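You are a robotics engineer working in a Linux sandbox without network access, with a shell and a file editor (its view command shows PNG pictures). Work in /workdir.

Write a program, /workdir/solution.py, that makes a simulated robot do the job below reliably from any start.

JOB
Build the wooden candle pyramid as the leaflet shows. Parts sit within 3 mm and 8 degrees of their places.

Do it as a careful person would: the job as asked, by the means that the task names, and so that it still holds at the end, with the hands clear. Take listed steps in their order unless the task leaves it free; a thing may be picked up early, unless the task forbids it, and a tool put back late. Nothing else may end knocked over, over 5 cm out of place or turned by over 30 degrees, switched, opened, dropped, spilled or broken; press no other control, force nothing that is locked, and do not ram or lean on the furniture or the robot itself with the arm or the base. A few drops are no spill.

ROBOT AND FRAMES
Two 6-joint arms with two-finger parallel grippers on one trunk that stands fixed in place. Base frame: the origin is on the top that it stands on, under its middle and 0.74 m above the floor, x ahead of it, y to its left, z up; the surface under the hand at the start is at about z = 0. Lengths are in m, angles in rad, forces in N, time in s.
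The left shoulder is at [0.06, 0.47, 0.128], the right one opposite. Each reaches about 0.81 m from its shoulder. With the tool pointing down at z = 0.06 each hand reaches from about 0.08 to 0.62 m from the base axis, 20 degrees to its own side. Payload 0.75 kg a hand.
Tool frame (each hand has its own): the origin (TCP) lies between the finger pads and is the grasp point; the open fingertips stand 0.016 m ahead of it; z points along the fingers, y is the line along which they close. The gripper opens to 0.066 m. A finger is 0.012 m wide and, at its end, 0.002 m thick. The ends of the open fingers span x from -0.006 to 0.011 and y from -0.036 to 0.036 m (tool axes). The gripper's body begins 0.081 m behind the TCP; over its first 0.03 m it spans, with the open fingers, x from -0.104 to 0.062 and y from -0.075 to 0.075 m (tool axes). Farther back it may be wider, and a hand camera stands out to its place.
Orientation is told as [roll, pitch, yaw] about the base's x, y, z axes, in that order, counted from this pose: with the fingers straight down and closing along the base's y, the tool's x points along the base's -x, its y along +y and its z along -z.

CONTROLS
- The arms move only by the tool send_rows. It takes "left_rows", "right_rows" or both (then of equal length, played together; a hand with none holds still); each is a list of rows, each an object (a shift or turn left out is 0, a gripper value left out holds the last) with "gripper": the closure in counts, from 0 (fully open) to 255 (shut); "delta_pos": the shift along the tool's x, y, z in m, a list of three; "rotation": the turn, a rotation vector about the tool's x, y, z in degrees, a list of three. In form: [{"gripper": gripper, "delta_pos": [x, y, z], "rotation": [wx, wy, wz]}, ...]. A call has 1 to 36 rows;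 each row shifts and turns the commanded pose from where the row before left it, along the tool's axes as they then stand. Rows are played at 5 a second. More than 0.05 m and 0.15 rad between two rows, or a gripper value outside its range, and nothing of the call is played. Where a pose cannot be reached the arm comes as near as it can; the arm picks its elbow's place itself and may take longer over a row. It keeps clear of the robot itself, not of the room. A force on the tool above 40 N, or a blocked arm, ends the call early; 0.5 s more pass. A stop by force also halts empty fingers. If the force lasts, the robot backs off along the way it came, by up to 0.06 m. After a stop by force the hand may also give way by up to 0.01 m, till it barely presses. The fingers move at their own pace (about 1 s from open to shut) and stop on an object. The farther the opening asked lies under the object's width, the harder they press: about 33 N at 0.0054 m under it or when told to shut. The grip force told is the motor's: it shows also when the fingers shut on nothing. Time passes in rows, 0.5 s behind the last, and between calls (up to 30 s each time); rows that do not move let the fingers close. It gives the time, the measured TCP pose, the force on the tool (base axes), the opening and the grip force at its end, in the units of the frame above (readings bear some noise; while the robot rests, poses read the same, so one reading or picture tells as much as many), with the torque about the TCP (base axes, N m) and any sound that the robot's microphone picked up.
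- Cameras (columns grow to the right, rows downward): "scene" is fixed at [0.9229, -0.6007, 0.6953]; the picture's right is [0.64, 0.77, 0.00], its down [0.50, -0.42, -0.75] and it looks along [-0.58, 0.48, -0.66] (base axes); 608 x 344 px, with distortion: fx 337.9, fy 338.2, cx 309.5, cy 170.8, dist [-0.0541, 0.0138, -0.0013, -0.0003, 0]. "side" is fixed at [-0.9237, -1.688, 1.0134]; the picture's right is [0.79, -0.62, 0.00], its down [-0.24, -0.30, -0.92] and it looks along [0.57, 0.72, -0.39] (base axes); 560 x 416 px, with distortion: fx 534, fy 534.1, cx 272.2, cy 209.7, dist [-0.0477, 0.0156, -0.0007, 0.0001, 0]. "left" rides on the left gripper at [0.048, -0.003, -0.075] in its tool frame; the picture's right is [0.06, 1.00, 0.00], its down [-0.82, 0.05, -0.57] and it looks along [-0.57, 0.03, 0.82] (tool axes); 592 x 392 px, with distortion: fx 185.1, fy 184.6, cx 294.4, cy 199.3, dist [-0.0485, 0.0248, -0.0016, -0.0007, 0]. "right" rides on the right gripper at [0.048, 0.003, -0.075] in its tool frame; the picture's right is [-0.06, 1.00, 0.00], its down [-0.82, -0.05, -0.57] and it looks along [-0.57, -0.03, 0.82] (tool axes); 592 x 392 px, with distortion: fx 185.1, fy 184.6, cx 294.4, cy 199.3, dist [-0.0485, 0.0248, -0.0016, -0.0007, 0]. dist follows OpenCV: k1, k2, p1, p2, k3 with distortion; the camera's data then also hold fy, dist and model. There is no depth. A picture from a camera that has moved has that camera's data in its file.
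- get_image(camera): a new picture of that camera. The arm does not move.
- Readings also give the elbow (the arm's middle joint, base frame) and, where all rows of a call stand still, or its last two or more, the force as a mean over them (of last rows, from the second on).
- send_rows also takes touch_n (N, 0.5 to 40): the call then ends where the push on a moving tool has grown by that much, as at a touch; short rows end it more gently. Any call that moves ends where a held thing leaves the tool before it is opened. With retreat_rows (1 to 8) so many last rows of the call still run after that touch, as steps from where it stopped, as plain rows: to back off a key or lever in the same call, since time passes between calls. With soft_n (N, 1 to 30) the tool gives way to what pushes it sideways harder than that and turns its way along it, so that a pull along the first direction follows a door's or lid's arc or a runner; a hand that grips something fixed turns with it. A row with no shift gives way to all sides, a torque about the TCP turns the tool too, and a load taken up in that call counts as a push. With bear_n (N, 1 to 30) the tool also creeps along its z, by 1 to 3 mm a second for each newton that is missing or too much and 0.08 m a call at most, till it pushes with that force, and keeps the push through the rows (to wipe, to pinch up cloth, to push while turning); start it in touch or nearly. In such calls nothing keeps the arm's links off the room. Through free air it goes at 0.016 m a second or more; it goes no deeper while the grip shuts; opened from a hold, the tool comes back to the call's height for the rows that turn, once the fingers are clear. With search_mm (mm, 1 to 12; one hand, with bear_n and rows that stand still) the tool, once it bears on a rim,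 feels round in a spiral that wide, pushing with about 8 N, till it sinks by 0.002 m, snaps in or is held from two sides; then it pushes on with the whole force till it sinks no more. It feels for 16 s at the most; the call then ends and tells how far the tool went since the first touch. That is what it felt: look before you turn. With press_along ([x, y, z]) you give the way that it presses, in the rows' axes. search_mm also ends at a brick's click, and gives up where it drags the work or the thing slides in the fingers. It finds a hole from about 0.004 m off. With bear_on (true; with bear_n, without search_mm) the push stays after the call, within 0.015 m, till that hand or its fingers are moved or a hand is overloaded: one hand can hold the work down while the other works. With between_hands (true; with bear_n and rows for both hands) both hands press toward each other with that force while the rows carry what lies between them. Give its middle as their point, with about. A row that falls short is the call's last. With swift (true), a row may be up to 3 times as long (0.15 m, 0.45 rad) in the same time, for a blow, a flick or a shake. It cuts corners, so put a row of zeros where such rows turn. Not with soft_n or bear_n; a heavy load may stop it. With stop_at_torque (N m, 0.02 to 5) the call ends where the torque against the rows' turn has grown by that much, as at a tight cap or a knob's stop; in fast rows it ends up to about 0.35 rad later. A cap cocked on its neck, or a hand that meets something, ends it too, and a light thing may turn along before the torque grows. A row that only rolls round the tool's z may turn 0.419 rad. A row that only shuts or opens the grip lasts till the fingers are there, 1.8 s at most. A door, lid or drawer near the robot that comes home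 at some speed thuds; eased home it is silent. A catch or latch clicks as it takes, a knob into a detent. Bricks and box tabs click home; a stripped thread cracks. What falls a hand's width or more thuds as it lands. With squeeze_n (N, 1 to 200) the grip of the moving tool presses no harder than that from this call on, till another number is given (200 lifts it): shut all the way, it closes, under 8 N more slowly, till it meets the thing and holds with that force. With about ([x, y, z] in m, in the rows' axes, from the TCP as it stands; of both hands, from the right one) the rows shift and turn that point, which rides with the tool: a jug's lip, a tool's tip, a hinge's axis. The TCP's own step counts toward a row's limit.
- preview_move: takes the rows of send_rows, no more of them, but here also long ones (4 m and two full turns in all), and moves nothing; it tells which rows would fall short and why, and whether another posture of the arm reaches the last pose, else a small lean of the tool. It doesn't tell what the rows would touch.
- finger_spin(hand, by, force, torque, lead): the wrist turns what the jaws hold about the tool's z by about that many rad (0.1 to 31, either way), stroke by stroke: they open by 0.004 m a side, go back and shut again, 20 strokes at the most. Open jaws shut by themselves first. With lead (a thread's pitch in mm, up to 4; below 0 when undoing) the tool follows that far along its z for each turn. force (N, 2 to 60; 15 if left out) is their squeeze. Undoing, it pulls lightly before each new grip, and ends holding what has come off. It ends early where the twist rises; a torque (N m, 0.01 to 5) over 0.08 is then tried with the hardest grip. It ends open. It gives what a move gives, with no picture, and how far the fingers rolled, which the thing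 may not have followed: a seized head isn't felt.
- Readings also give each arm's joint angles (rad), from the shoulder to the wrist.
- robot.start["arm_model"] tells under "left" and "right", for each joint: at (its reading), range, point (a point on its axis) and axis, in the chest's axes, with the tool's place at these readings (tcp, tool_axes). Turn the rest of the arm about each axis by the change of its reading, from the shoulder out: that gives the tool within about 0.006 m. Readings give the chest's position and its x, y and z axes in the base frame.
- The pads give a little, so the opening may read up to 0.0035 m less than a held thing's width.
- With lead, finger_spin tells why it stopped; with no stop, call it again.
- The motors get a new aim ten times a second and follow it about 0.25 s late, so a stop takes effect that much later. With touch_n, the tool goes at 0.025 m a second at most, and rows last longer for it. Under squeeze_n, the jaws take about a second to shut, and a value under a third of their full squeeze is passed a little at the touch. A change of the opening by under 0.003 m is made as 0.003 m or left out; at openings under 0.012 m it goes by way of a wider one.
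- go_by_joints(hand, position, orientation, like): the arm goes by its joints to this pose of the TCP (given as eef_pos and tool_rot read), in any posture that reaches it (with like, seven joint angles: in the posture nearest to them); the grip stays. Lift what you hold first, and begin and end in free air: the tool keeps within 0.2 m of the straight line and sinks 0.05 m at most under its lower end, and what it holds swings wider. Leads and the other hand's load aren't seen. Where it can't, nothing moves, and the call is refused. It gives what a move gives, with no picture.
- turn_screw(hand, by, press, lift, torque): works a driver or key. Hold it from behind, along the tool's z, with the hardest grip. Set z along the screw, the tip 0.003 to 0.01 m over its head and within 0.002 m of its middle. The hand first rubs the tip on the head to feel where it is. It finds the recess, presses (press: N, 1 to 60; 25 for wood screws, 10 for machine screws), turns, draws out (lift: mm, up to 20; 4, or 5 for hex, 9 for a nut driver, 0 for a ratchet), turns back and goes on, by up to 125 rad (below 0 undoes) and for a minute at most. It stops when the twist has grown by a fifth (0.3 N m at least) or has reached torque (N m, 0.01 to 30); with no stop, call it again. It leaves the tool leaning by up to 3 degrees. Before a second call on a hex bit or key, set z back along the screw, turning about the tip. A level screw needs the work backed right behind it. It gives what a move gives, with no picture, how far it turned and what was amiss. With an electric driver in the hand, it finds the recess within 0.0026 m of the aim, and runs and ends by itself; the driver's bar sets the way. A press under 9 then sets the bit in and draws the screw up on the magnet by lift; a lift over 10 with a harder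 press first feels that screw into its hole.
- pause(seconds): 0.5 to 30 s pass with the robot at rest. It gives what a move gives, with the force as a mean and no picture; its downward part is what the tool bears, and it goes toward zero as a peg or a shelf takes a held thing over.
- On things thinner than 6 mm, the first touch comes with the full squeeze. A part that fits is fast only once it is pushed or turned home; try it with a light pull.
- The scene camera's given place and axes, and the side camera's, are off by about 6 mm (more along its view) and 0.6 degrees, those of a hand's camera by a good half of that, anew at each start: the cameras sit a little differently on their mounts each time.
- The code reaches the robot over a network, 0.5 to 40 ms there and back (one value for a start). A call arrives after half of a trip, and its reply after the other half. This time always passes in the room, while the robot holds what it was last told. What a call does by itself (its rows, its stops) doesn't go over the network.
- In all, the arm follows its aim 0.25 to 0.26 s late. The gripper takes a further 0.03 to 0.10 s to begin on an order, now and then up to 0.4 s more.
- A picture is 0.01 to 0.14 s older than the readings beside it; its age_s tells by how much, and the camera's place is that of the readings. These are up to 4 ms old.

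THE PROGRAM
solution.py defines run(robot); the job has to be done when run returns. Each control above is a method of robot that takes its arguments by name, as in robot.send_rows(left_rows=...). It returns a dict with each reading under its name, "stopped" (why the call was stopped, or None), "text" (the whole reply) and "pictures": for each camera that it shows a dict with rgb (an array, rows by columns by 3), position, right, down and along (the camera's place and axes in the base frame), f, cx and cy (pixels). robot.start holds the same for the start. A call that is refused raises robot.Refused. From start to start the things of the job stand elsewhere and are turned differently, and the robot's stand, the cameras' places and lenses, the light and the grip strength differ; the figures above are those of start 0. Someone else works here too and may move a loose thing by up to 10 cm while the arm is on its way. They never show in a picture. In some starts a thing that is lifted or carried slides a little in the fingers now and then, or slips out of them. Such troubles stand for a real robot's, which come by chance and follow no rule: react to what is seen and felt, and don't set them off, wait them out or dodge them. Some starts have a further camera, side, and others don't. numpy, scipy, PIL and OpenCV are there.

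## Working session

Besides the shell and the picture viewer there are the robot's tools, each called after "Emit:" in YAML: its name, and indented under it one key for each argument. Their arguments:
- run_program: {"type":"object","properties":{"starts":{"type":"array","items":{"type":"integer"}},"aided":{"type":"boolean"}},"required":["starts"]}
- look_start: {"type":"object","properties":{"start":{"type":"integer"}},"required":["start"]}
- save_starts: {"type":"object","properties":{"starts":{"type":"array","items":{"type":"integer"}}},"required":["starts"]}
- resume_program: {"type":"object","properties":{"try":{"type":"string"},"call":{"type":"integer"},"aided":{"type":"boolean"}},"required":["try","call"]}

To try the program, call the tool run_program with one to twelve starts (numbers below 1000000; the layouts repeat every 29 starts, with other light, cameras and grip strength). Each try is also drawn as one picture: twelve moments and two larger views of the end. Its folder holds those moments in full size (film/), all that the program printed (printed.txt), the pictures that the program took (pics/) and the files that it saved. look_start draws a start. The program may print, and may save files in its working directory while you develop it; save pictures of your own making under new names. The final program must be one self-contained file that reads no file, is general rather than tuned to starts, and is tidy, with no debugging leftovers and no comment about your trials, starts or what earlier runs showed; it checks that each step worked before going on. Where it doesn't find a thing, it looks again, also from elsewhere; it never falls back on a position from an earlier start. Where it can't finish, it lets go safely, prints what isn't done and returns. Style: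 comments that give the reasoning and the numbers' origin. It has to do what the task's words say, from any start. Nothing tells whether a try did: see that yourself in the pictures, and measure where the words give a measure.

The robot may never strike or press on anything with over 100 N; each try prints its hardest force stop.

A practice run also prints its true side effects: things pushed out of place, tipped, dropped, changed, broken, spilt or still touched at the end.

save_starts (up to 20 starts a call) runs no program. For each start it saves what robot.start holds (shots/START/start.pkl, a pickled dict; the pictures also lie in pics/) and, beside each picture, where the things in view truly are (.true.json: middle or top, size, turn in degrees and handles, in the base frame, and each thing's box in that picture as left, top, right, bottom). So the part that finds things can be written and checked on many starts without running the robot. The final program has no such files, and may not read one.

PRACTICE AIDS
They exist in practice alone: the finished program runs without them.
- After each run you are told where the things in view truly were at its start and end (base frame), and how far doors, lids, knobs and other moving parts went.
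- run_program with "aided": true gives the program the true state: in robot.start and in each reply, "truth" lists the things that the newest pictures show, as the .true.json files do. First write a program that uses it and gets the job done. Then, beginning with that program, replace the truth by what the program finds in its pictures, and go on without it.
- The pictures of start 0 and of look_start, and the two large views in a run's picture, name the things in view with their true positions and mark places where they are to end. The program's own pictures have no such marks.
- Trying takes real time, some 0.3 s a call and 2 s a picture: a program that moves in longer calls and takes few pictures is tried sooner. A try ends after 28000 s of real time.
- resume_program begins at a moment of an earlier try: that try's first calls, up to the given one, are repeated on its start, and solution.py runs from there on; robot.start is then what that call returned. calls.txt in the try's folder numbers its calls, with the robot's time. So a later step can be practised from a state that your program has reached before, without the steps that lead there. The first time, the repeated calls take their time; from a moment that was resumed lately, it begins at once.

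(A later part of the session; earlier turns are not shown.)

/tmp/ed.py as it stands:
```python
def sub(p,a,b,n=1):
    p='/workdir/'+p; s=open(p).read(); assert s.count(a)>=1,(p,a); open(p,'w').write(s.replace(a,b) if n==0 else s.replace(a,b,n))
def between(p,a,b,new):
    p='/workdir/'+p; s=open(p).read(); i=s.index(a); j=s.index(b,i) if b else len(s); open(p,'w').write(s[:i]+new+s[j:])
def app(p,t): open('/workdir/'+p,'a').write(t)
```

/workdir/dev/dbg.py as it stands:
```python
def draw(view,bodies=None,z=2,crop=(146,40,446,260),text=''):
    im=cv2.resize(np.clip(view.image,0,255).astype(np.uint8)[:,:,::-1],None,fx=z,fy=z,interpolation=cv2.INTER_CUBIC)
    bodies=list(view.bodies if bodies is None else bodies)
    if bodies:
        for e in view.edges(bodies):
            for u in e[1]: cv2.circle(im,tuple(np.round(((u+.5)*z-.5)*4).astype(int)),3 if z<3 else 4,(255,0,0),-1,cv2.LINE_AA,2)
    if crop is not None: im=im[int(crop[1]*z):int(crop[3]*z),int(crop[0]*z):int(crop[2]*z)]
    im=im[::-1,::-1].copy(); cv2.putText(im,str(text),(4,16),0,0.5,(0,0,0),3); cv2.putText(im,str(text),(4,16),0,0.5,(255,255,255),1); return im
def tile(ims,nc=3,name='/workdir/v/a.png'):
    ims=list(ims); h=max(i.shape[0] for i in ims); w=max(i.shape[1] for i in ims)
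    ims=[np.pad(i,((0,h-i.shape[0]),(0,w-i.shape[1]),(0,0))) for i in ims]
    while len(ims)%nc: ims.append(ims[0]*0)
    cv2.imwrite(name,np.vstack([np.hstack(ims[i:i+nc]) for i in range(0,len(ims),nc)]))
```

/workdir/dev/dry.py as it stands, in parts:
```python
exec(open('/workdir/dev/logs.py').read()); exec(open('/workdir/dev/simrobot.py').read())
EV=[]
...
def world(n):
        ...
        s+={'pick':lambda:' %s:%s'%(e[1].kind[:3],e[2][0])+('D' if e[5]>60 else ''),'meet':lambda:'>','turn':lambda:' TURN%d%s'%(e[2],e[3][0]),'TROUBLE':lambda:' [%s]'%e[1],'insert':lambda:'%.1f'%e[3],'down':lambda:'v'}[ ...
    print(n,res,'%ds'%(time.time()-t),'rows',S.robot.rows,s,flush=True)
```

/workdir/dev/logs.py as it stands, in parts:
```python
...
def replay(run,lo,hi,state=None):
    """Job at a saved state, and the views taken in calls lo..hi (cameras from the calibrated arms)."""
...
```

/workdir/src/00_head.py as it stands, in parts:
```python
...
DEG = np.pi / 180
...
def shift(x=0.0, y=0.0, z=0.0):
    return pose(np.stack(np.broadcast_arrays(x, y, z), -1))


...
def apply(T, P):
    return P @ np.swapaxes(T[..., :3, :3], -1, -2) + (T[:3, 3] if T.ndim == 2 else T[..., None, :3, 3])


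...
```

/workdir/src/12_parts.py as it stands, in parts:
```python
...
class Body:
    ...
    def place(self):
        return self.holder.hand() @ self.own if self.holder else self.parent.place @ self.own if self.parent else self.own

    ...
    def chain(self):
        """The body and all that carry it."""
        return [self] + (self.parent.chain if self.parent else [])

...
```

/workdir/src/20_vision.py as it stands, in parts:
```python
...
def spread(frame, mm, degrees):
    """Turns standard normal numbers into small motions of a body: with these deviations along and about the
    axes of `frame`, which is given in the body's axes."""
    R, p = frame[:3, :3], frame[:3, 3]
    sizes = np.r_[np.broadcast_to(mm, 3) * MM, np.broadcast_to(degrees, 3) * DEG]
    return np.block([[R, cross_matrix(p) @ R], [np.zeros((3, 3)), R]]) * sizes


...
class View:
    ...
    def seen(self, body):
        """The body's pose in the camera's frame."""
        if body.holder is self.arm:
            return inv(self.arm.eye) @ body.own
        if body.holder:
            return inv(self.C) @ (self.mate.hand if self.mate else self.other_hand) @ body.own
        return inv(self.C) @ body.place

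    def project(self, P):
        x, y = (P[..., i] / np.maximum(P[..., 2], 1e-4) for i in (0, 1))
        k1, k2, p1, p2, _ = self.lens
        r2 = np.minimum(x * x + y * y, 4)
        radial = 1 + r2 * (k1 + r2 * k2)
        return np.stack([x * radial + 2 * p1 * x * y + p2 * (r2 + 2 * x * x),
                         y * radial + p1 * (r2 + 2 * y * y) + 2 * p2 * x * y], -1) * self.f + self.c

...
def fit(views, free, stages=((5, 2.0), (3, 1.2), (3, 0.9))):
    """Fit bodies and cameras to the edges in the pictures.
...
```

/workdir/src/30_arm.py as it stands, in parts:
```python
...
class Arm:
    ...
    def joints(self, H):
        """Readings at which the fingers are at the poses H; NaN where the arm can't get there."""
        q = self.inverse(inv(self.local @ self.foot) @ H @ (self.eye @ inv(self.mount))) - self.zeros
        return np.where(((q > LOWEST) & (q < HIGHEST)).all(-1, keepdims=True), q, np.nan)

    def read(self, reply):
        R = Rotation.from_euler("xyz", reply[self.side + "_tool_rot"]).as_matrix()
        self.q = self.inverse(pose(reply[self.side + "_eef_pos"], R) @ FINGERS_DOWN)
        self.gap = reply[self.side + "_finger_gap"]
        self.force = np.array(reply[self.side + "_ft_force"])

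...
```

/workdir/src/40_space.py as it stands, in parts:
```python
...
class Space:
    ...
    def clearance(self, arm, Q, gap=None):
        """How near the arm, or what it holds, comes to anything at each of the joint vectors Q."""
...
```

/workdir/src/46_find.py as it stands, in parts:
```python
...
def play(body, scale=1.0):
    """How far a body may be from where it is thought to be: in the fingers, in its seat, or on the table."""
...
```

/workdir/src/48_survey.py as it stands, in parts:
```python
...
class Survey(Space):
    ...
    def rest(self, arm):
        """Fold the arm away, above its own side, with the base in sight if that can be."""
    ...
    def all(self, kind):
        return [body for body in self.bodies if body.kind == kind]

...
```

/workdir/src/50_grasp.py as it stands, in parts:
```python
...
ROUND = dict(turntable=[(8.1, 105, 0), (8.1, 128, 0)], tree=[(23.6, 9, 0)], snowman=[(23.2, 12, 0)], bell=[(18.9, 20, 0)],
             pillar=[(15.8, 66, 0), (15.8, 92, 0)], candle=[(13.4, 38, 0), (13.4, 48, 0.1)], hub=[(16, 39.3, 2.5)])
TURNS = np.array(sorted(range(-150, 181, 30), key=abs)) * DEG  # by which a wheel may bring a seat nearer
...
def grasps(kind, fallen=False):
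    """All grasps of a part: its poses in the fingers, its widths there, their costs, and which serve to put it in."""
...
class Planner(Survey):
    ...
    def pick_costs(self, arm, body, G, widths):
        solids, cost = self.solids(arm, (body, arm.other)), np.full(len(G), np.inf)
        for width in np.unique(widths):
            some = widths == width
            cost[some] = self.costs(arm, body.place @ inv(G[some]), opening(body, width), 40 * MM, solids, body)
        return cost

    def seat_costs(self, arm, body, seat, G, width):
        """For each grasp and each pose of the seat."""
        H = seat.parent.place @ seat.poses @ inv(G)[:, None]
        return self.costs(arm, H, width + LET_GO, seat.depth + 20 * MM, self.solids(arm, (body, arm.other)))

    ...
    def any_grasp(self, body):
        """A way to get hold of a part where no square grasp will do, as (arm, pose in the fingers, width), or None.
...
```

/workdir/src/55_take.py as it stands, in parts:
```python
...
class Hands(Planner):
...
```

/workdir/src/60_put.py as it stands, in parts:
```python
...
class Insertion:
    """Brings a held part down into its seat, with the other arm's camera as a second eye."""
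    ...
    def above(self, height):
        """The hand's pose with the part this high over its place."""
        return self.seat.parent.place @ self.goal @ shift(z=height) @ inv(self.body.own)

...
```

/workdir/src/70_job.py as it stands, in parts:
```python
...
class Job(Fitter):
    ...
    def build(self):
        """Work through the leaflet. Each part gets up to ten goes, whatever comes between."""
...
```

```bash
cd /workdir; ./dd 029_start59:81 029_start60:122 029_start69:82 029_start64:81 029_start62:203 029_start66:81
```

```text
029_start60:122 ok 81s rows 4699  tur:l0.6 sno:l1.2 bel:l1.2 tre:l1.2 pil:l0.8 pil:l0.8 pil:l0.6 can:l1.5 can:l0.8 can:l0.8 yok:l0.8 hub:rD0.7 van:r1.4 TURN59l TURN60l van:r1.6 van:r>1.2 van:r>1.1 van:r>2.5 van:r>1.3 sta:l0.8
029_start59:81 ok 90s rows 4846  tur:l0.6 sno:l1.1 tre:r1.1 bel:l1.1 pil:l0.8 pil:l0.8 pil:l0.6 can:l1.5 can:l0.8 can:l0.8 yok:l0.7 hub:rD0.7 van:r1.2 van:r>1.3 van:r>1.3 van:r>1.2 van:r>1.5 van:rv van:r>1.7 sta:l0.7
029_start64:81 ok 92s rows 4426  tur:l0.7 tre:l1.4 sno:l1.0 bel:l1.0 pil:l0.8 pil:l0.8 pil:l0.6 can:l1.4 can:l0.9 can:l0.7 yok:r0.8 hub:rD0.7 van:r1.0 van:r1.0 van:r>1.2 van:r>1.3 van:r>1.4 van:r>1.5 sta:l0.8
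029_start69:82 ok 106s rows 5104  tur:l0.7 tre:l1.4 sno:l1.3 bel:r1.2 pil:l1.1 pil:l1.0 pil:l0.7 can:r0.9 can:l0.9 can:l0.9 yok:r0.8 hub:rD0.7 van:r>1.3 van:r>1.3 van:r>2.5 van:r>1.9 TURN-89r van:r>1.1 van:rv van:r>1.7 sta:l0.9
029_start62:203 ok 78s rows 4665  tur:l0.6 sno:l1.3 tre:l1.3 bel:l1.1 pil:l0.7 pil:l0.7 pil:l0.6 can:l1.1 can:l0.9 can:l0.8 yok:r0.8 hub:rD0.7 van:r1.3 van:r>1.2 van:r>1.1 van:r>1.4 van:r>1.3 van:r>1.5 sta:l0.7
029_start66:81 ok 135s rows 4981  tur:l0.7 tre:l1.3 sno:l1.1 bel:l1.0 pil:l1.1 pil:l0.9 pil:l0.6 can:l0.9 can:l0.8 can:lv can:r0.8 yok:r0.8 hub:rD0.7 van:r>1.4 van:r>1.2 van:r>1.5 van:r>1.4 TURN-59l van:r>1.4 van:rv van:r>1.4 sta:l0.8
```

```bash
cd /workdir; cat > /tmp/t5.py <<'E'
import sys; sys.argv=['x']
exec(open('/workdir/dev/dry.py').read())
S=world('029_start66:81')
def pd(s,a,seat=None):
    b=a.held; print('down',b.kind,a.side,a.q,S.clearance(a,a.q[None])*1e3,S.base.own[:3,3],[e[1:5] for e in EV if e[0]=='pick'][-1][1:])
    cost=S.seat_costs(a,b,seat,b.own[None],a.width)[0]; print(cost)
    for k in np.argsort(cost)[:2]:
        q=a.joints(Insertion(S,b,seat,seat.poses[k]).above(seat.depth+0.02)); print(q,S.clearance(a,q[None])*1e3)
    raise SystemExit
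Hands.put_down=pd
for a in S.arms: S.rest(a)
S.build()
E
python3 /tmp/t5.py
```

```text
down candle left [-0.32 -0.21  2.21 -0.    0.97  0.09] [30.] [0.37 0.01 0.  ] ('left', np.float64(12.519573973412474), array([ 1.18, -1.2 , 56.84]))
[inf inf inf inf inf inf inf inf inf inf inf inf inf inf inf inf inf inf inf inf inf inf inf inf]
[nan nan nan nan nan nan] [nan]
[nan nan nan nan nan nan] [nan]
```

```bash
cd /workdir; python3 - <<'E'
exec(open('/tmp/ed.py').read())
sub('src/50_grasp.py','''pillar=[(15.8, 66, 0), (15.8, 92, 0)], candle=[(13.4, 38, 0), (13.4, 48, 0.1)], hub''','''pillar=[(15.8, 66, 0), (15.8, 94, 0)], candle=[(13.4, 38, 0), (13.4, 48, 0.1), (13.4, 16, 0.8)], hub''')
s=open('/workdir/dev/dry.py').read()
s=s.replace("    print(n,res,","    import re; s=re.sub(r' (tur|tre|sno|bel|pil|can|yok|hub|van|sta):[lr]D?[01]\\.\\d|( van:r>1\\.\\d)',lambda m:'.',s)\n    print(n,res,")
open('/workdir/dev/dry.py','w').write(s)
E
(./dd 029_start66:81 10 12 13 14 15 16 17 18 19 20 21 22 23 24 25 26 27 28 > /tmp/dd.txt 2>&1 &) ; sleep 570; cat /tmp/dd.txt
```

```text
(no output)
```

```bash
sleep 420; cat /tmp/dd.txt | tail -n +11; pgrep -fc dry.py
```

```text
5
```

```bash
while pgrep -f "dev/dry.py" >/dev/null; do sleep 5; done; cat /tmp/dd.txt
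```

```text
10 ok 82s rows 4837 .............. van:r>2.6.. TURN-59l van:r>2.5.
029_start66:81 ok 86s rows 5258 ....... can:l>1.9........ TURN-59l. van:rv TURN-90l van:l>1.4.
13 FAIL ten goes brought no progress 82s rows 4321 ................. [the vane is not where it was] [SEEK vane] [the vane is not where it was] [SEEK vane] [the vane is not where it was] [SEEK vane] [the vane is not where it was] [SEEK vane] [the vane is not where it was] [SEEK vane] [the vane is not where it was] [SEEK vane] [the vane is not where it was] [SEEK vane] [the vane is not where it was] [SEEK vane] [the va
12 ok 88s rows 5669 ....... can:l>1.2..... van:r>2.4 TURN75r TURN74r. TURN-59r.. van:rv TURN59r TURN59r..
14 ok 73s rows 5099 ....... can:l>1.2..... van:r>2.8 van:r>2.1.. TURN90l van:r>2.5.
15 ok 73s rows 4953 ...................
18 ok 82s rows 4801 ............ van:l>1.9......
19 ok 96s rows 4857 ............ van:l>1.7... van:r>2.7 van:rv..
20 ok 98s rows 5312 ....... can:l>1.2........ van:r>3.3 van:rv TURN90l..
21 ok 85s rows 4972 .............. van:r>2.8....
22 ok 84s rows 4748 ............. van:r>2.5.....
23 ok 88s rows 4976 ................. van:rv TURN60l..
25 ok 75s rows 4968 ................. van:r>3.0.
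24 ok 83s rows 5140 .............. van:r>2.6.. TURN-59l van:r>2.5.
27 ok 110s rows 5715 ....... can:l>1.2..... TURN59r TURN59r. TURN59r TURN59r.. TURN-59r TURN-59r. TURN59r..
26 ok 123s rows 5281 ....... can:l>1.2........ TURN59l van:r>2.5 van:rv TURN-59l TURN-60l..
28 ok 72s rows 4699 ...................
```

```bash
cd /workdir; cat > /tmp/t5.py <<'E'
import sys; sys.argv=['x']
exec(open('/workdir/dev/dry.py').read())
S=world('13'); print(S.base.own[:2,3],[(b.kind,b.own[:2,3]) for b in S.bodies if b.kind in('leaflet','rack','holder')])
G,w,own,fin=grasps('vane')
S.bodies[:]=[b for b in S.bodies if b.kind in('vane','base','leaflet','rack','holder')]
for b in S.all('vane'): print(b.place[:3,3].round(3),'x',b.place[:3,0],'up',b.place[2,:3],[int(np.isfinite(S.pick_costs(a,b,G,w)).sum()) for a in S.arms], S.any_grasp(b) is not None)
E
timeout 200 python3 /tmp/t5.py
```

```text
[0.29 0.05] [('rack', array([0.44, 0.33])), ('leaflet', array([0.44, 0.08])), ('holder', array([0.41, 0.14]))]
[ 0.35 -0.43  0.01] x [-0.33 -0.93  0.18] up [ 0.18  0.98 -0.  ] [0, 63] True
[ 0.41 -0.17  0.01] x [ 0.97 -0.18  0.18] up [ 0.18  0.98 -0.  ] [0, 43] True
[ 0.48 -0.05  0.01] x [0.14 0.97 0.18] up [ 0.18  0.98 -0.  ] [0, 0] False
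[ 0.45 -0.32  0.01] x [-0.44  0.88  0.16] up [ 0.16 -0.98  0.09] [0, 60] True
[ 0.08 -0.2   0.01] x [-0.47 -0.87  0.16] up [ 0.16 -0.98  0.09] [2, 51] True
[ 0.48 -0.39  0.01] x [-0.82 -0.55  0.18] up [ 0.18  0.98 -0.  ] [0, 48] True
```

```bash
cd /workdir; ./save ctx7b; ./cfg x 0 99; free -m | head -2
```

```text
               total        used        free      shared  buff/cache   available
Mem:            3984         400        3171          13         655        3584
```

Emit:
run_program:
  starts: [68,70,71,72,73,74,75,76,77,78]

```text
start 68: the program ran to its end; ended at 1898 s after 1063 calls; force stops 0; side effects: none; picture: runs/030_start68/film.png
truly, at the start (base frame, m): pyramid base middle [0.24, 0.056, 0.016], turned -89.0 degrees; wooden pillar middle [0.43, 0.379, 0.069], turned -80.0 degrees; red candle middle [0.371, 0.369, 0.043], turned -80.0 degrees; wooden pillar middle [0.441, 0.32, 0.069], turned -80.0 degrees; red candle middle [0.382, 0.31, 0.043], turned -80.0 degrees; wooden pillar middle [0.452, 0.261, 0.069], turned -80.0 degrees; red candle middle [0.393, 0.251, 0.043], turned -80.0 degrees; pyramid turntable middle [0.223, 0.324, 0.075], turned -83.0 degrees; little fir tree middle [0.375, 0.187, 0.026], turned 174.0 degrees; little snowman middle [0.421, 0.502, 0.026], turned -140.0 degrees; little bell middle [0.449, 0.44, 0.024], turned 86.0 degrees; three-armed yoke middle [0.21, -0.35, 0.007], turned 91.0 degrees; vane hub middle [0.343, -0.38, 0.024], turned -1.0 degrees; wooden vane middle [0.174, -0.194, 0.011], turned -90.0 degrees; wooden vane middle [0.471, -0.235, 0.011], turned -101.0 degrees; wooden vane middle [0.323, -0.14, 0.011], turned 56.0 degrees
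truly, at the end (base frame, m): pyramid base middle [0.24, 0.056, 0.016], turned -89.0 degrees; wooden pillar middle [0.205, 0.115, 0.079], turned -134.0 degrees; red candle middle [0.28, 0.129, 0.053], turned 180.0 degrees; wooden pillar middle [0.308, 0.057, 0.079], turned -89.0 degrees; red candle middle [0.157, 0.055, 0.053], turned -44.0 degrees; wooden pillar middle [0.207, -0.003, 0.079], turned -134.0 degrees; red candle middle [0.282, -0.015, 0.053], turned -94.0 degrees; pyramid turntable middle [0.24, 0.056, 0.093], turned -149.0 degrees; little fir tree middle [0.225, 0.081, 0.06], turned 145.0 degrees; little snowman middle [0.225, 0.029, 0.06], turned -33.0 degrees; little bell middle [0.27, 0.057, 0.058], turned 27.0 degrees; three-armed yoke middle [0.232, 0.069, 0.131], turned -149.0 degrees; vane hub middle [0.24, 0.056, 0.176], turned -14.0 degrees; wooden vane middle [0.256, -0.003, 0.189], turned -74.0 degrees; wooden vane middle [0.18, 0.071, 0.189], turned 166.0 degrees; wooden vane middle [0.223, 0.115, 0.189], turned 106.0 degrees
real 1779 pics 214 moves 1287 cpu 164 calls 1063 MB 384

start 70: the program ran to its end; ended at 458 s after 244 calls; force stops 0; side effects: none; picture: runs/030_start70/film.png
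truly, at the start (base frame, m): pyramid base middle [0.345, -0.079, 0.016], turned -95.0 degrees; wooden pillar middle [0.468, 0.294, 0.069], turned -91.0 degrees; red candle middle [0.408, 0.294, 0.043], turned -91.0 degrees; wooden pillar middle [0.467, 0.234, 0.069], turned -91.0 degrees; red candle middle [0.407, 0.234, 0.043], turned -91.0 degrees; wooden pillar middle [0.467, 0.174, 0.069], turned -91.0 degrees; red candle middle [0.407, 0.174, 0.043], turned -91.0 degrees; pyramid turntable middle [0.313, 0.11, 0.075], turned -80.0 degrees; little fir tree middle [0.284, 0.239, 0.026], turned -24.0 degrees; little snowman middle [0.548, 0.292, 0.026], turned 122.0 degrees; little bell middle [0.219, 0.16, 0.024], turned 130.0 degrees; three-armed yoke middle [0.3, -0.285, 0.007], turned -90.0 degrees; vane hub middle [0.127, -0.087, 0.024], turned 15.0 degrees; wooden vane middle [0.43, -0.288, 0.027], turned -124.0 degrees; wooden vane middle [0.331, -0.439, 0.011], turned -13.0 degrees; wooden vane middle [0.542, -0.474, 0.011], turned -75.0 degrees
truly, at the end (base frame, m): pyramid base middle [0.345, -0.079, 0.016], turned -95.0 degrees; wooden pillar middle [0.468, 0.294, 0.069], turned -91.0 degrees; red candle middle [0.408, 0.294, 0.043], turned -91.0 degrees; wooden pillar middle [0.467, 0.234, 0.069], turned -91.0 degrees; red candle middle [0.407, 0.234, 0.043], turned -91.0 degrees; wooden pillar middle [0.467, 0.174, 0.069], turned -91.0 degrees; red candle middle [0.407, 0.174, 0.043], turned -91.0 degrees; pyramid turntable middle [0.313, 0.11, 0.075], turned -80.0 degrees; little fir tree middle [0.284, 0.239, 0.026], turned -24.0 degrees; little snowman middle [0.548, 0.292, 0.026], turned 122.0 degrees; little bell middle [0.219, 0.16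, 0.024], turned 130.0 degrees; three-armed yoke middle [0.3, -0.285, 0.007], turned -90.0 degrees; vane hub middle [0.127, -0.087, 0.024], turned 15.0 degrees; wooden vane middle [0.43, -0.288, 0.027], turned -124.0 degrees; wooden vane middle [0.331, -0.439, 0.011], turned -13.0 degrees; wooden vane middle [0.542, -0.474, 0.011], turned -75.0 degrees
e found")
<run_path>.Trouble: not all parts are to be found

real 426 pics 83 moves 220 cpu 41 calls 244 MB 384

start 71: the program ran to its end; ended at 1825 s after 1017 calls; force stops 0; side effects: none; picture: runs/030_start71/film.png
truly, at the start (base frame, m): pyramid base middle [0.291, 0.053, 0.016], turned 0.0 degrees; wooden pillar middle [0.468, 0.386, 0.069], turned -88.0 degrees; red candle middle [0.408, 0.384, 0.043], turned -88.0 degrees; wooden pillar middle [0.471, 0.326, 0.069], turned -88.0 degrees; red candle middle [0.411, 0.324, 0.043], turned -88.0 degrees; wooden pillar middle [0.473, 0.266, 0.069], turned -88.0 degrees; red candle middle [0.413, 0.264, 0.043], turned -88.0 degrees; pyramid turntable middle [0.286, 0.259, 0.075], turned 179.0 degrees; little fir tree middle [0.367, 0.506, 0.026], turned 5.0 degrees; little snowman middle [0.316, 0.337, 0.026], turned 48.0 degrees; little bell middle [0.238, 0.36, 0.024], turned -42.0 degrees; three-armed yoke middle [0.3, -0.175, 0.007], turned -82.0 degrees; vane hub middle [0.163, -0.289, 0.024], turned -109.0 degrees; wooden vane middle [0.34, -0.463, 0.011], turned -99.0 degrees; wooden vane middle [0.45, -0.175, 0.026], turned 0.0 degrees; wooden vane middle [0.49, -0.01, 0.011], turned 92.0 degrees
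truly, at the end (base frame, m): pyramid base middle [0.29, 0.053, 0.016], turned 0.0 degrees; wooden pillar middle [0.29, 0.121, 0.079], turned -74.0 degrees; red candle middle [0.219, 0.095, 0.053], turned -104.0 degrees; wooden pillar middle [0.232, 0.019, 0.079], turned -105.0 degrees; red candle middle [0.362, 0.095, 0.053], turned 180.0 degrees; wooden pillar middle [0.35, 0.02, 0.079], turned -105.0 degrees; red candle middle [0.291, -0.03, 0.053], turned -150.0 degrees; pyramid turntable middle [0.291, 0.054, 0.093], turned -158.0 degrees; little fir tree middle [0.272, 0.03, 0.06], turned 118.0 degrees; little snowman middle [0.321, 0.049, 0.06], turned -171.0 degrees; little bell middle [0.279, 0.081, 0.058], turned 24.0 degrees; three-armed yoke middle [0.29, 0.069, 0.131], turned 0.0 degrees; vane hub middle [0.29, 0.053, 0.176], turned 173.0 degrees; wooden vane middle [0.267, 0.11, 0.192], turned 113.0 degrees; wooden vane middle [0.253, 0.005, 0.189], turned -127.0 degrees; wooden vane middle [0.327, 0.102, 0.189], turned 53.0 degrees
real 1690 pics 210 moves 1217 cpu 158 calls 1017 MB 383

start 72: the program ran to its end; ended at 1735 s after 986 calls; force stops 0; side effects: none; picture: runs/030_start72/film.png
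truly, at the start (base frame, m): pyramid base middle [0.34, -0.02, 0.016], turned -90.0 degrees; wooden pillar middle [0.378, 0.391, 0.069], turned -88.0 degrees; red candle middle [0.318, 0.389, 0.043], turned -88.0 degrees; wooden pillar middle [0.379, 0.331, 0.069], turned -88.0 degrees; red candle middle [0.319, 0.329, 0.043], turned -88.0 degrees; wooden pillar middle [0.381, 0.271, 0.069], turned -88.0 degrees; red candle middle [0.321, 0.269, 0.043], turned -88.0 degrees; pyramid turntable middle [0.135, 0.311, 0.075], turned 104.0 degrees; little fir tree middle [0.313, 0.211, 0.026], turned -40.0 degrees; little snowman middle [0.191, 0.42, 0.026], turned 176.0 degrees; little bell middle [0.43, 0.114, 0.024], turned -88.0 degrees; three-armed yoke middle [0.196, -0.22, 0.007], turned -171.0 degrees; vane hub middle [0.213, -0.417, 0.024], turned 134.0 degrees; wooden vane middle [0.167, 0.042, 0.011], turned -17.0 degrees; wooden vane middle [0.557, -0.224, 0.011], turned 46.0 degrees; wooden vane middle [0.592, -0.383, 0.011], turned -13.0 degrees
truly, at the end (base frame, m): pyramid base middle [0.34, -0.02, 0.016], turned -90.0 degrees; wooden pillar middle [0.306, 0.038, 0.079], turned -135.0 degrees; red candle middle [0.382, 0.052, 0.053], turned 165.0 degrees; wooden pillar middle [0.408, -0.02, 0.079], turned -105.0 degrees; red candle middle [0.257, -0.02, 0.053], turned -61.0 degrees; wooden pillar middle [0.306, -0.079, 0.079], turned -135.0 degrees; red candle middle [0.382, -0.092, 0.053], turned -157.0 degrees; pyramid turntable middle [0.34, -0.02, 0.093], turned -152.0 degrees; little fir tree middle [0.325, -0.045, 0.06], turned -100.0 degrees; little snowman middle [0.37, -0.02, 0.06], turned -169.0 degrees; little bell middle [0.326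, 0.007, 0.058], turned -59.0 degrees; three-armed yoke middle [0.356, -0.019, 0.131], turned -90.0 degrees; vane hub middle [0.34, -0.02, 0.176], turned 58.0 degrees; wooden vane middle [0.279, -0.018, 0.189], turned 178.0 degrees; wooden vane middle [0.401, -0.022, 0.189], turned -2.0 degrees; wooden vane middle [0.311, 0.034, 0.189], turned 118.0 degrees
real 1646 pics 215 moves 1147 cpu 178 calls 986 MB 406

start 73: the program ran to its end; ended at 1821 s after 1033 calls; force stops 0; side effects: none; picture: runs/030_start73/film.png
truly, at the start (base frame, m): pyramid base middle [0.361, 0.079, 0.016], turned -89.0 degrees; wooden pillar middle [0.452, 0.443, 0.069], turned -99.0 degrees; red candle middle [0.392, 0.453, 0.043], turned -99.0 degrees; wooden pillar middle [0.442, 0.384, 0.069], turned -99.0 degrees; red candle middle [0.383, 0.393, 0.043], turned -99.0 degrees; wooden pillar middle [0.433, 0.325, 0.069], turned -99.0 degrees; red candle middle [0.374, 0.334, 0.043], turned -99.0 degrees; pyramid turntable middle [0.091, 0.281, 0.075], turned -177.0 degrees; little fir tree middle [0.197, 0.492, 0.026], turned 175.0 degrees; little snowman middle [0.548, 0.472, 0.026], turned 154.0 degrees; little bell middle [0.238, 0.284, 0.024], turned -99.0 degrees; three-armed yoke middle [0.25, -0.199, 0.007], turned 1.0 degrees; vane hub middle [0.08, -0.22, 0.024], turned 93.0 degrees; wooden vane middle [0.45, -0.075, 0.026], turned 0.0 degrees; wooden vane middle [0.622, -0.366, 0.011], turned -40.0 degrees; wooden vane middle [0.582, -0.183, 0.011], turned -57.0 degrees
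truly, at the end (base frame, m): pyramid base middle [0.361, 0.079, 0.016], turned -88.0 degrees; wooden pillar middle [0.43, 0.081, 0.079], turned -118.0 degrees; red candle middle [0.405, 0.008, 0.053], turned -163.0 degrees; wooden pillar middle [0.329, 0.019, 0.079], turned -164.0 degrees; red candle middle [0.401, 0.152, 0.053], turned 151.0 degrees; wooden pillar middle [0.326, 0.137, 0.079], turned -134.0 degrees; red candle middle [0.278, 0.076, 0.053], turned -74.0 degrees; pyramid turntable middle [0.361, 0.079, 0.093], turned -141.0 degrees; little fir tree middle [0.35, 0.051, 0.06], turned 34.0 degrees; little snowman middle [0.391, 0.084, 0.06], turned 103.0 degrees; little bell middle [0.342, 0.103, 0.058], turned 0.0 degrees; three-armed yoke middle [0.377, 0.08, 0.131], turned -89.0 degrees; vane hub middle [0.361, 0.079, 0.176], turned 67.0 degrees; wooden vane middle [0.337, 0.022, 0.189], turned -113.0 degrees; wooden vane middle [0.3, 0.071, 0.189], turned -173.0 degrees; wooden vane middle [0.385, 0.135, 0.189], turned 67.0 degrees
real 1692 pics 204 moves 1203 cpu 167 calls 1033 MB 388

start 74: the program ran to its end; ended at 1865 s after 1047 calls; force stops 0; side effects: none; picture: runs/030_start74/film.png
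truly, at the start (base frame, m): pyramid base middle [0.239, -0.049, 0.016], turned 171.0 degrees; wooden pillar middle [0.471, 0.272, 0.069], turned -89.0 degrees; red candle middle [0.411, 0.27, 0.043], turned -89.0 degrees; wooden pillar middle [0.472, 0.212, 0.069], turned -89.0 degrees; red candle middle [0.412, 0.21, 0.043], turned -89.0 degrees; wooden pillar middle [0.474, 0.152, 0.069], turned -89.0 degrees; red candle middle [0.414, 0.15, 0.043], turned -89.0 degrees; pyramid turntable middle [0.19, 0.172, 0.075], turned 132.0 degrees; little fir tree middle [0.335, 0.344, 0.026], turned 72.0 degrees; little snowman middle [0.288, 0.142, 0.026], turned -76.0 degrees; little bell middle [0.134, 0.315, 0.024], turned 149.0 degrees; three-armed yoke middle [0.207, -0.286, 0.007], turned 19.0 degrees; vane hub middle [0.643, -0.347, 0.024], turned 99.0 degrees; wooden vane middle [0.265, -0.524, 0.011], turned 153.0 degrees; wooden vane middle [0.445, -0.128, 0.011], turned -118.0 degrees; wooden vane middle [0.523, -0.327, 0.011], turned -52.0 degrees
truly, at the end (base frame, m): pyramid base middle [0.239, -0.049, 0.016], turned 171.0 degrees; wooden pillar middle [0.186, -0.007, 0.079], turned -128.0 degrees; red candle middle [0.251, 0.032, 0.053], turned -159.0 degrees; wooden pillar middle [0.302, -0.024, 0.079], turned -144.0 degrees; red candle middle [0.161, -0.079, 0.053], turned -83.0 degrees; wooden pillar middle [0.228, -0.117, 0.079], turned -114.0 degrees; red candle middle [0.304, -0.101, 0.053], turned -24.0 degrees; pyramid turntable middle [0.239, -0.049, 0.093], turned 93.0 degrees; little fir tree middle [0.223, -0.025, 0.06], turned -16.0 degrees; little snowman middle [0.225, -0.076, 0.06], turned -46.0 degrees; little bell middle [0.269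, -0.048, 0.058], turned -28.0 degrees; three-armed yoke middle [0.237, -0.064, 0.131], turned 171.0 degrees; vane hub middle [0.239, -0.049, 0.176], turned 69.0 degrees; wooden vane middle [0.217, -0.106, 0.189], turned -111.0 degrees; wooden vane middle [0.277, -0.097, 0.189], turned -52.0 degrees; wooden vane middle [0.201, -0.001, 0.189], turned 128.0 degrees
real 1740 pics 213 moves 1249 cpu 163 calls 1047 MB 387

start 75: the program ran to its end; ended at 1685 s after 964 calls; force stops 0; side effects: none; picture: runs/030_start75/film.png
truly, at the start (base frame, m): pyramid base middle [0.29, 0.047, 0.016], turned -90.0 degrees; wooden pillar middle [0.456, 0.395, 0.069], turned -81.0 degrees; red candle middle [0.397, 0.386, 0.043], turned -81.0 degrees; wooden pillar middle [0.465, 0.336, 0.069], turned -81.0 degrees; red candle middle [0.406, 0.327, 0.043], turned -81.0 degrees; wooden pillar middle [0.474, 0.277, 0.069], turned -81.0 degrees; red candle middle [0.415, 0.268, 0.043], turned -81.0 degrees; pyramid turntable middle [0.303, 0.219, 0.075], turned 91.0 degrees; little fir tree middle [0.43, 0.151, 0.026], turned 67.0 degrees; little snowman middle [0.261, 0.361, 0.026], turned 93.0 degrees; little bell middle [0.306, 0.505, 0.024], turned -53.0 degrees; three-armed yoke middle [0.303, -0.205, 0.007], turned -85.0 degrees; vane hub middle [0.263, -0.345, 0.024], turned -179.0 degrees; wooden vane middle [0.468, -0.105, 0.026], turned -1.0 degrees; wooden vane middle [0.559, -0.265, 0.011], turned -36.0 degrees; wooden vane middle [0.068, -0.215, 0.011], turned -146.0 degrees
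truly, at the end (base frame, m): pyramid base middle [0.29, 0.047, 0.016], turned -90.0 degrees; wooden pillar middle [0.256, 0.105, 0.079], turned -136.0 degrees; red candle middle [0.331, 0.119, 0.053], turned -179.0 degrees; wooden pillar middle [0.358, 0.047, 0.079], turned -89.0 degrees; red candle middle [0.207, 0.047, 0.053], turned -60.0 degrees; wooden pillar middle [0.256, -0.012, 0.079], turned -148.0 degrees; red candle middle [0.332, -0.025, 0.053], turned -150.0 degrees; pyramid turntable middle [0.29, 0.046, 0.093], turned 82.0 degrees; little fir tree middle [0.279, 0.074, 0.06], turned -28.0 degrees; little snowman middle [0.271, 0.023, 0.06], turned 37.0 degrees; little bell middle [0.32, 0.042, 0.058], turned 61.0 degrees; three-armed yoke middle [0.306, 0.047, 0.131], turned -90.0 degrees; vane hub middle [0.29, 0.046, 0.176], turned 158.0 degrees; wooden vane middle [0.339, 0.084, 0.189], turned 38.0 degrees; wooden vane middle [0.233, 0.069, 0.189], turned 158.0 degrees; wooden vane middle [0.299, -0.014, 0.189], turned -82.0 degrees
real 1626 pics 208 moves 1190 cpu 140 calls 964 MB 388

start 76: the program ran to its end; ended at 1696 s after 991 calls; force stops 0; side effects: none; picture: runs/030_start76/film.png
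truly, at the start (base frame, m): pyramid base middle [0.21, 0.109, 0.016], turned -180.0 degrees; wooden pillar middle [0.386, 0.433, 0.069], turned -103.0 degrees; red candle middle [0.327, 0.447, 0.043], turned -103.0 degrees; wooden pillar middle [0.372, 0.375, 0.069], turned -103.0 degrees; red candle middle [0.314, 0.388, 0.043], turned -103.0 degrees; wooden pillar middle [0.358, 0.316, 0.069], turned -103.0 degrees; red candle middle [0.3, 0.33, 0.043], turned -103.0 degrees; pyramid turntable middle [0.15, 0.326, 0.075], turned 55.0 degrees; little fir tree middle [0.543, 0.407, 0.026], turned 44.0 degrees; little snowman middle [0.225, 0.531, 0.026], turned 87.0 degrees; little bell middle [0.19, 0.417, 0.024], turned 92.0 degrees; three-armed yoke middle [0.242, -0.123, 0.007], turned -91.0 degrees; vane hub middle [0.274, -0.264, 0.024], turned -171.0 degrees; wooden vane middle [0.386, 0.079, 0.011], turned 79.0 degrees; wooden vane middle [0.26, -0.42, 0.011], turned -2.0 degrees; wooden vane middle [0.518, -0.148, 0.011], turned -95.0 degrees
truly, at the end (base frame, m): pyramid base middle [0.21, 0.109, 0.016], turned -180.0 degrees; wooden pillar middle [0.211, 0.04, 0.079], turned 180.0 degrees; red candle middle [0.282, 0.067, 0.053], turned -120.0 degrees; wooden pillar middle [0.269, 0.143, 0.079], turned -180.0 degrees; red candle middle [0.139, 0.067, 0.053], turned 132.0 degrees; wooden pillar middle [0.151, 0.143, 0.079], turned -151.0 degrees; red candle middle [0.211, 0.192, 0.053], turned -90.0 degrees; pyramid turntable middle [0.211, 0.109, 0.093], turned 69.0 degrees; little fir tree middle [0.187, 0.09, 0.06], turned 175.0 degrees; little snowman middle [0.239, 0.098, 0.06], turned 51.0 degrees; little bell middle [0.207, 0.139, 0.058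], turned 148.0 degrees; three-armed yoke middle [0.224, 0.116, 0.131], turned -60.0 degrees; vane hub middle [0.211, 0.109, 0.176], turned -51.0 degrees; wooden vane middle [0.233, 0.166, 0.189], turned 69.0 degrees; wooden vane middle [0.25, 0.061, 0.189], turned -51.0 degrees; wooden vane middle [0.15, 0.099, 0.189], turned -171.0 degrees
real 1626 pics 208 moves 1148 cpu 150 calls 991 MB 389

start 77: the program ran to its end; ended at 1826 s after 1003 calls; force stops 0; side effects: none; picture: runs/030_start77/film.png
truly, at the start (base frame, m): pyramid base middle [0.24, 0.08, 0.016], turned -90.0 degrees; wooden pillar middle [0.382, 0.414, 0.069], turned -98.0 degrees; red candle middle [0.322, 0.422, 0.043], turned -98.0 degrees; wooden pillar middle [0.373, 0.355, 0.069], turned -98.0 degrees; red candle middle [0.314, 0.363, 0.043], turned -98.0 degrees; wooden pillar middle [0.365, 0.295, 0.069], turned -98.0 degrees; red candle middle [0.306, 0.304, 0.043], turned -98.0 degrees; pyramid turntable middle [0.036, 0.211, 0.075], turned 0.0 degrees; little fir tree middle [0.073, 0.108, 0.026], turned -129.0 degrees; little snowman middle [0.227, 0.403, 0.026], turned -117.0 degrees; little bell middle [0.445, 0.5, 0.024], turned 40.0 degrees; three-armed yoke middle [0.159, -0.139, 0.007], turned -32.0 degrees; vane hub middle [0.215, -0.281, 0.024], turned 90.0 degrees; wooden vane middle [0.325, -0.099, 0.027], turned -178.0 degrees; wooden vane middle [0.05, -0.31, 0.011], turned -36.0 degrees; wooden vane middle [0.348, -0.155, 0.026], turned 1.0 degrees
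truly, at the end (base frame, m): pyramid base middle [0.24, 0.08, 0.016], turned -90.0 degrees; wooden pillar middle [0.206, 0.021, 0.079], turned -180.0 degrees; red candle middle [0.282, 0.008, 0.053], turned -150.0 degrees; wooden pillar middle [0.308, 0.08, 0.079], turned 165.0 degrees; red candle middle [0.157, 0.08, 0.053], turned -75.0 degrees; wooden pillar middle [0.206, 0.139, 0.079], turned -135.0 degrees; red candle middle [0.282, 0.152, 0.053], turned -179.0 degrees; pyramid turntable middle [0.24, 0.08, 0.093], turned 79.0 degrees; little fir tree middle [0.221, 0.058, 0.06], turned 144.0 degrees; little snowman middle [0.27, 0.074, 0.06], turned -160.0 degrees; little bell middle [0.231, 0.109, 0.058], turned 45.0 degrees; three-armed yoke middle [0.233, 0.093, 0.131], turned 30.0 degrees; vane hub middle [0.24, 0.08, 0.176], turned 113.0 degrees; wooden vane middle [0.203, 0.031, 0.189], turned -127.0 degrees; wooden vane middle [0.18, 0.088, 0.189], turned 173.0 degrees; wooden vane middle [0.217, 0.137, 0.189], turned 113.0 degrees
real 1783 pics 209 moves 1243 cpu 222 calls 1003 MB 386

start 78: the program ran to its end; ended at 1757 s after 991 calls; force stops 0; side effects: none; picture: runs/030_start78/film.png
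truly, at the start (base frame, m): pyramid base middle [0.34, -0.02, 0.016], turned -90.0 degrees; wooden pillar middle [0.47, 0.327, 0.069], turned -91.0 degrees; red candle middle [0.41, 0.328, 0.043], turned -91.0 degrees; wooden pillar middle [0.469, 0.267, 0.069], turned -91.0 degrees; red candle middle [0.409, 0.268, 0.043], turned -91.0 degrees; wooden pillar middle [0.468, 0.207, 0.069], turned -91.0 degrees; red candle middle [0.408, 0.208, 0.043], turned -91.0 degrees; pyramid turntable middle [0.204, 0.219, 0.075], turned -102.0 degrees; little fir tree middle [0.205, -0.149, 0.026], turned 98.0 degrees; little snowman middle [0.42, 0.125, 0.026], turned 17.0 degrees; little bell middle [0.331, 0.399, 0.024], turned -140.0 degrees; three-armed yoke middle [0.3, -0.218, 0.007], turned -90.0 degrees; vane hub middle [0.169, -0.355, 0.024], turned 51.0 degrees; wooden vane middle [0.632, -0.209, 0.011], turned 88.0 degrees; wooden vane middle [0.468, -0.209, 0.011], turned -96.0 degrees; wooden vane middle [0.45, -0.274, 0.026], turned -1.0 degrees
truly, at the end (base frame, m): pyramid base middle [0.34, -0.02, 0.016], turned -90.0 degrees; wooden pillar middle [0.306, 0.039, 0.079], turned -135.0 degrees; red candle middle [0.382, 0.053, 0.053], turned 165.0 degrees; wooden pillar middle [0.408, -0.019, 0.079], turned -105.0 degrees; red candle middle [0.257, -0.02, 0.053], turned -60.0 degrees; wooden pillar middle [0.307, -0.078, 0.079], turned -135.0 degrees; red candle middle [0.382, -0.091, 0.053], turned 117.0 degrees; pyramid turntable middle [0.34, -0.019, 0.093], turned -138.0 degrees; little fir tree middle [0.32, 0.002, 0.06], turned 126.0 degrees; little snowman middle [0.331, -0.048, 0.06], turned 87.0 degrees; little bell middle [0.37, -0.012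, 0.058], turned 49.0 degrees; three-armed yoke middle [0.332, -0.033, 0.131], turned 150.0 degrees; vane hub middle [0.341, -0.02, 0.176], turned -178.0 degrees; wooden vane middle [0.402, -0.017, 0.189], turned 2.0 degrees; wooden vane middle [0.279, -0.022, 0.189], turned -178.0 degrees; wooden vane middle [0.369, 0.035, 0.189], turned 62.0 degrees
real 1665 pics 202 moves 1207 cpu 151 calls 991 MB 399
```

```bash
cd /workdir; ./rep 030 900; ./show 030_start70 "find" 60 | awk '$4>0.85' | head -40
```

```text
start68 S81 ..11.. yokR [494 fingers missed yoke] yokR [498 yoke LOST] <found yoke 0 [0.243 -0.287 0.015]> yokR> {534 SHORT is posture; short by 0.007 m and 0.017 rad)"]} [536 left arm was stopped]>(114) ..8.. staL BUILT
start70  CRASH
start71 S80 ..7.. pilL [324 pillar LOST] ..10.. vanR> @817:TURN-90r vanL @879:TURN-90l vanR>(81) staL BUILT
start72 S81 ..7.. pilL canLv ..9.. vanR> vanR>(73) vanR> staL BUILT
start73 S80 ..8.. canL [396 candle sits badly] canR(75) ..9.. vanR> vanRv @890:TURN90l vanL {912 SHORT bot's body; short by 0.003 m and 0.087 rad)"]} [914 left arm was stopped] vanR>(106) staL BUILT
start74 S81 ..16.. vanR> @801:TURN-60r vanR>(76) vanR>v vanL [921 vane LOST] <found vane 0 [0.287 0.269 0.006]> vanL>(113) staL BUILT
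start75 S81 ..19.. staL BUILT
start76 S81 ..19.. staL BUILT
start77 S80 ..15.. vanR @690:TURN60l vanR vanR>v vanL [794 vane LOST] <found vane 0 [0.135 0.244 0.005]> vanL>(118) vanRv vanR>(85) staL BUILT
start78 S81 ..16.. vanR vanRv vanR>(87) vanR> staL BUILT
 80  find leaflet 1.95 [0.532 -0.016 0.003]
 80  find rack 1.32 [0.433 0.239 0.000]
 80  find rail 1.75 [0.409 -0.345 -0.000]
 80  find holder 1.4 [0.453 0.108 0.000]
 80  find turntable 1.64 [0.311 0.113 0.001]
 80  find yoke 1.86 [0.285 -0.281 0.000]
 80  find hub 1.57 [0.126 -0.083 0.000]
 80  find tree 1.26 [0.277 0.236 -0.001]
 80  find bell 1.23 [0.217 0.164 0.000]
 80  find vane 1.73 [0.533 -0.433 0.004]
 80  find vane 1.72 [0.186 -0.599 0.006]
 80  find vane 1.92 [0.292 -0.427 0.003]
 80  find vane 1.81 [0.485 -0.540 0.004]
 80  find vane 1.86 [0.185 -0.293 0.004]
 80  find vane 1.88 [0.452 -0.251 0.027]
 80  find snowman 1.02 [0.546 0.299 0.000]
122  find snowman 0.972 [0.542 0.300 -0.000]
160  find snowman 0.979 [0.543 0.300 -0.000]
202  find snowman 1.02 [0.545 0.299 0.000]
```

```bash
cd /workdir; ./show 030_start71 "SEATED (vane|star)|turn |pick vane" 100; awk '$1>=895' runs/030_start71/notes.txt | grep -E "audit|confirm" | tail -3 | cut -c1-330; ls runs/030_start71/film | tail -3; ls runs/030_start71/pics | tail -8
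```

```text
591  pick vane right 40 [9.0 0.0 11.8] 7.7
636  SEATED vane [0.1 -0.6 0.4 -15.5 34.8 -27.2]
636  pick vane right 117 [61.9 -6.8 4.4] 2.6
696  SEATED vane [0.6 -0.4 0.2 -18.1 35.5 15.8]
696  pick vane right 117 [61.9 -6.8 4.4] 2.6
757  SEATED vane [0.7 -0.1 0.2 12.8 38.2 -10.7]
757  pick vane right 117 [61.9 -6.8 4.4] 2.6
817  SEATED vane [0.5 -0.2 0.4 -3.9 27.3 1.2]
817  turn hub -90 right 1.75
837  pick vane left 90 [20.5 -3.5 7.0] 14
879  SEATED vane [0.5 -0.4 0.4 -18.1 55.4 -5.2]
879  turn hub -90 left 1.56
899  pick vane right 90 [18.5 -2.6 7.0] 14
960  SEATED vane [0.5 0.1 0.3 -17.2 42.5 3.5]
10007 SEATED star [0.5 0.2 -0.4 -6.3 -3.8 -25.1]
978  154 audit bas 0.44/48
1008  158 audit pil 0.54/46 pil 0.41/53 can 0.71/29 can 0.53/58 can 0.64/49 sta 0.47/50 tur 0.61/202 yok 0.52/246 hub 0.42/69 tre 0.54/21 bel 0.46/35 van 0.58/82 van 0.71/61 van 0.56/43 van 0.55/67 van 0.61/43 van 0.71/70 sno 0.47/29
1016  158 audit pil 0.55/85 pil 0.62/115 can 0.65/82 can 0.61/30 can 0.83/62 sta 0.53/76 tur 0.72/195 yok 0.60/248 hub 0.46/101 tre 0.54/43 bel 0.44/20 van 0.61/48 van 0.65/105 van 0.68/160 van 0.67/26 van 0.59/36 van 0.66/86 sno 0.61/45
09_1227s.png
10_1517s.png
11_1825s.png
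982_right.json
982_right.png
984_left.json
984_left.png
988_left.json
988_left.png
999_left.json
999_left.png
```

```bash
cd /workdir; cat > /tmp/t6.py <<'E'
exec(open('/workdir/dev/logs.py').read())
run='030_start71'; S,V=replay(run,1007,1020,1007); hub=S.all('hub')[0]
for v in V: v.spread=spread(shift(z=.12),1,.3)
free={b:play(b) for b in S.bodies if b.chain[-1] is S.base}
for b in S.all('vane'): free[b]=spread(np.eye(4),(.4,.4,2),(3,3,2))
r=fit(V,free)
for b in S.all('vane'): print(apply(b.place,b.shape.middle).round(4)*1e3,'z',round(b.own[2,3]*1e3-38,1),'pitch',round(b.place[2,0]/DEG,1),'roll',round(b.place[2,1]/DEG,1),np.round(r[b],2))
ims=[]
for v in V:
    u=np.clip(v.project(apply(v.seen(hub),np.array([0,0,.04]))),70,v.size-70); ims.append(draw(v,[],3.5,(u[0]-70,u[1]-50,u[0]+70,u[1]+50),v.n))
tile(ims,3)
E
python3 /tmp/t6.py
```

```text
Traceback (most recent call last):
  File "/tmp/t6.py", line 2, in <module>
    run='030_start71'; S,V=replay(run,1007,1020,1007); hub=S.all('hub')[0]
                           ~~~~~~^^^^^^^^^^^^^^^^^^^^
  File "<string>", line 41, in replay
KeyError: 1007
```

```bash
cd /workdir; ls runs/030_start71/state_* | tail -30 | xargs -n1 basename | tr '\n' ' '; sed -i 's/replay(run,1007,1020,1007)/replay(run,max(states(run))+1,9999,max(states(run)))/' /tmp/t6.py; sed -i 's/files=iter(sorted((f for f in glob.glob(f.\/workdir\/runs\/{run}\/pics\/\*.png.) if .\/000_. not in f)/&/' dev/logs.py; python3 /tmp/t6.py
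```

```text
state_1000.pkl state_115.pkl state_157.pkl state_196.pkl state_236.pkl state_277.pkl state_319.pkl state_376.pkl state_419.pkl state_459.pkl state_499.pkl state_551.pkl state_591.pkl state_636.pkl state_696.pkl state_757.pkl state_80.pkl state_817.pkl state_879.pkl state_960.pkl [274.4 112.5 192.2] z 3.8 pitch -3.0 roll 2.1 [  0.6  131.43]
[236.8  63.3 189.4] z 0.5 pitch -2.2 roll -0.6 [  0.67 166.3 ]
[322.   -1.  189.1] z -0.2 pitch -1.6 roll 0.7 [  0.68 199.61]
[335.  104.5 189.4] z 0.5 pitch -2.4 roll -1.5 [ 0.59 96.93]
[358.7  47.9 189.3] z -0.1 pitch -1.6 roll -0.1 [ 0.56 89.72]
[260.5   6.5 189.5] z 0.4 pitch -1.9 roll -0.4 [  0.68 152.06]
```

```bash
cd /workdir; cat > show <<'E'
#!/bin/bash
# show RUN regex [width] [lo hi]
awk -v lo=${4:-0} -v hi=${5:-99999} '$1>=lo && $1<=hi {$2=""; print}' /workdir/runs/$1/notes.txt | grep -E "${2:-.}" | cut -c1-${3:-170}
E
./show 030_start68 "" 190 478 545 | grep -v " find "; ./pic 0.9 030_68:$(./show 030_start68 "track yoke" 5 478 545 | head -2 | tail -1 | cut -d' ' -f1) 030_68:498
```

```text
478  sight bas 0.58/320 can 0.68/79 offset [-0.3 -0.1 -0.1 4.2 6.2 -3.9] grip [0.0 0.1 -0.1 1.4 2.0 -0.0] parent [0.2 0.3 -0.4 -1.1 0.0 -0.2]
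478  SEATED candle [-0.3 -0.1 -0.1 4.2 6.2 -3.9]
478  CHECKPOINT 10
478  pick yoke right 20 [-15.0 -26.0 9.6] 21.8
482  track yoke 1 0.8 235 [0.2 -1.5 0.6 -1.9 4.8 -4.1] -0.235
482  audit rai 0.60/21 yok 0.80/234 hub 0.68/124
486  track yoke 2 0.471 407 [-0.2 -0.1 -0.1 -0.8 0.6 -0.0] -0.00281
491  at grasp [-0.1 -0.6 -0.2 3.0 -2.0 1.5]
492  shut 0 21.8
494  TROUBLE the fingers missed the yoke
494  pick yoke right 30 [-15.0 26.0 9.9] 21.8
498  track yoke 1 0.0578 262 [-3.2 2.3 0.2 -0.1 -5.3 70.2] 4.02
498  TROUBLE the yoke is not where it was
513  confirm yoke 0.0505 697
513  confirm yoke 0.201 25.2
513  confirm yoke 0.206 25
513  confirm yoke 0.213 25.3
513  found yoke 0 [0.243 -0.287 0.015] [-0.0 -0.0 -1.0]
513  pick yoke right 160 [-29.5 -51.1 3.2] 21.8
515  track yoke 1 0.655 185 [-0.9 0.2 1.1 -1.6 3.2 6.5] 0.37
515  audit rai 0.48/99 hub 0.63/60 yok 0.65/185
519  track yoke 2 0.619 299 [0.2 0.2 -0.1 0.6 -1.0 -1.9] -0.112
524  at grasp [0.3 -0.5 0.5 -1.4 -0.3 -0.5]
525  shut 21.1 21.8
528  grip yoke 0.699 84.4 [0.1 -0.0 -0.3 -4.2 -1.4 -8.0]
529  meet [0.425 -0.142 0.122] 30
530  grip yoke 0.715 84.3 [0.0 -0.0 0.0 1.5 2.2 0.8]
533  track yoke 1 0.669 111 [-2.2 0.9 -1.8 8.5 -11.6 -54.1] -3.1
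533  audit yok 0.70/110
534  SHORT ["left hand out of reach, approached as far as the arm can: row 24 (row 24: the arm can't take that pose from this posture; short by 0.007 m and 0.017 rad)"]
536  TROUBLE the left arm was stopped
539  meet [0.410 -0.065 0.145] 20
540  grip yoke 0.238 82.4 [3.5 -2.9 2.0 -32.3 -34.6 -1.2]
542  track yoke 1 0.643 90.1 [-2.9 1.7 -0.2 -26.8 10.2 -36.7] -2.11
542  audit yok 0.64/91
```

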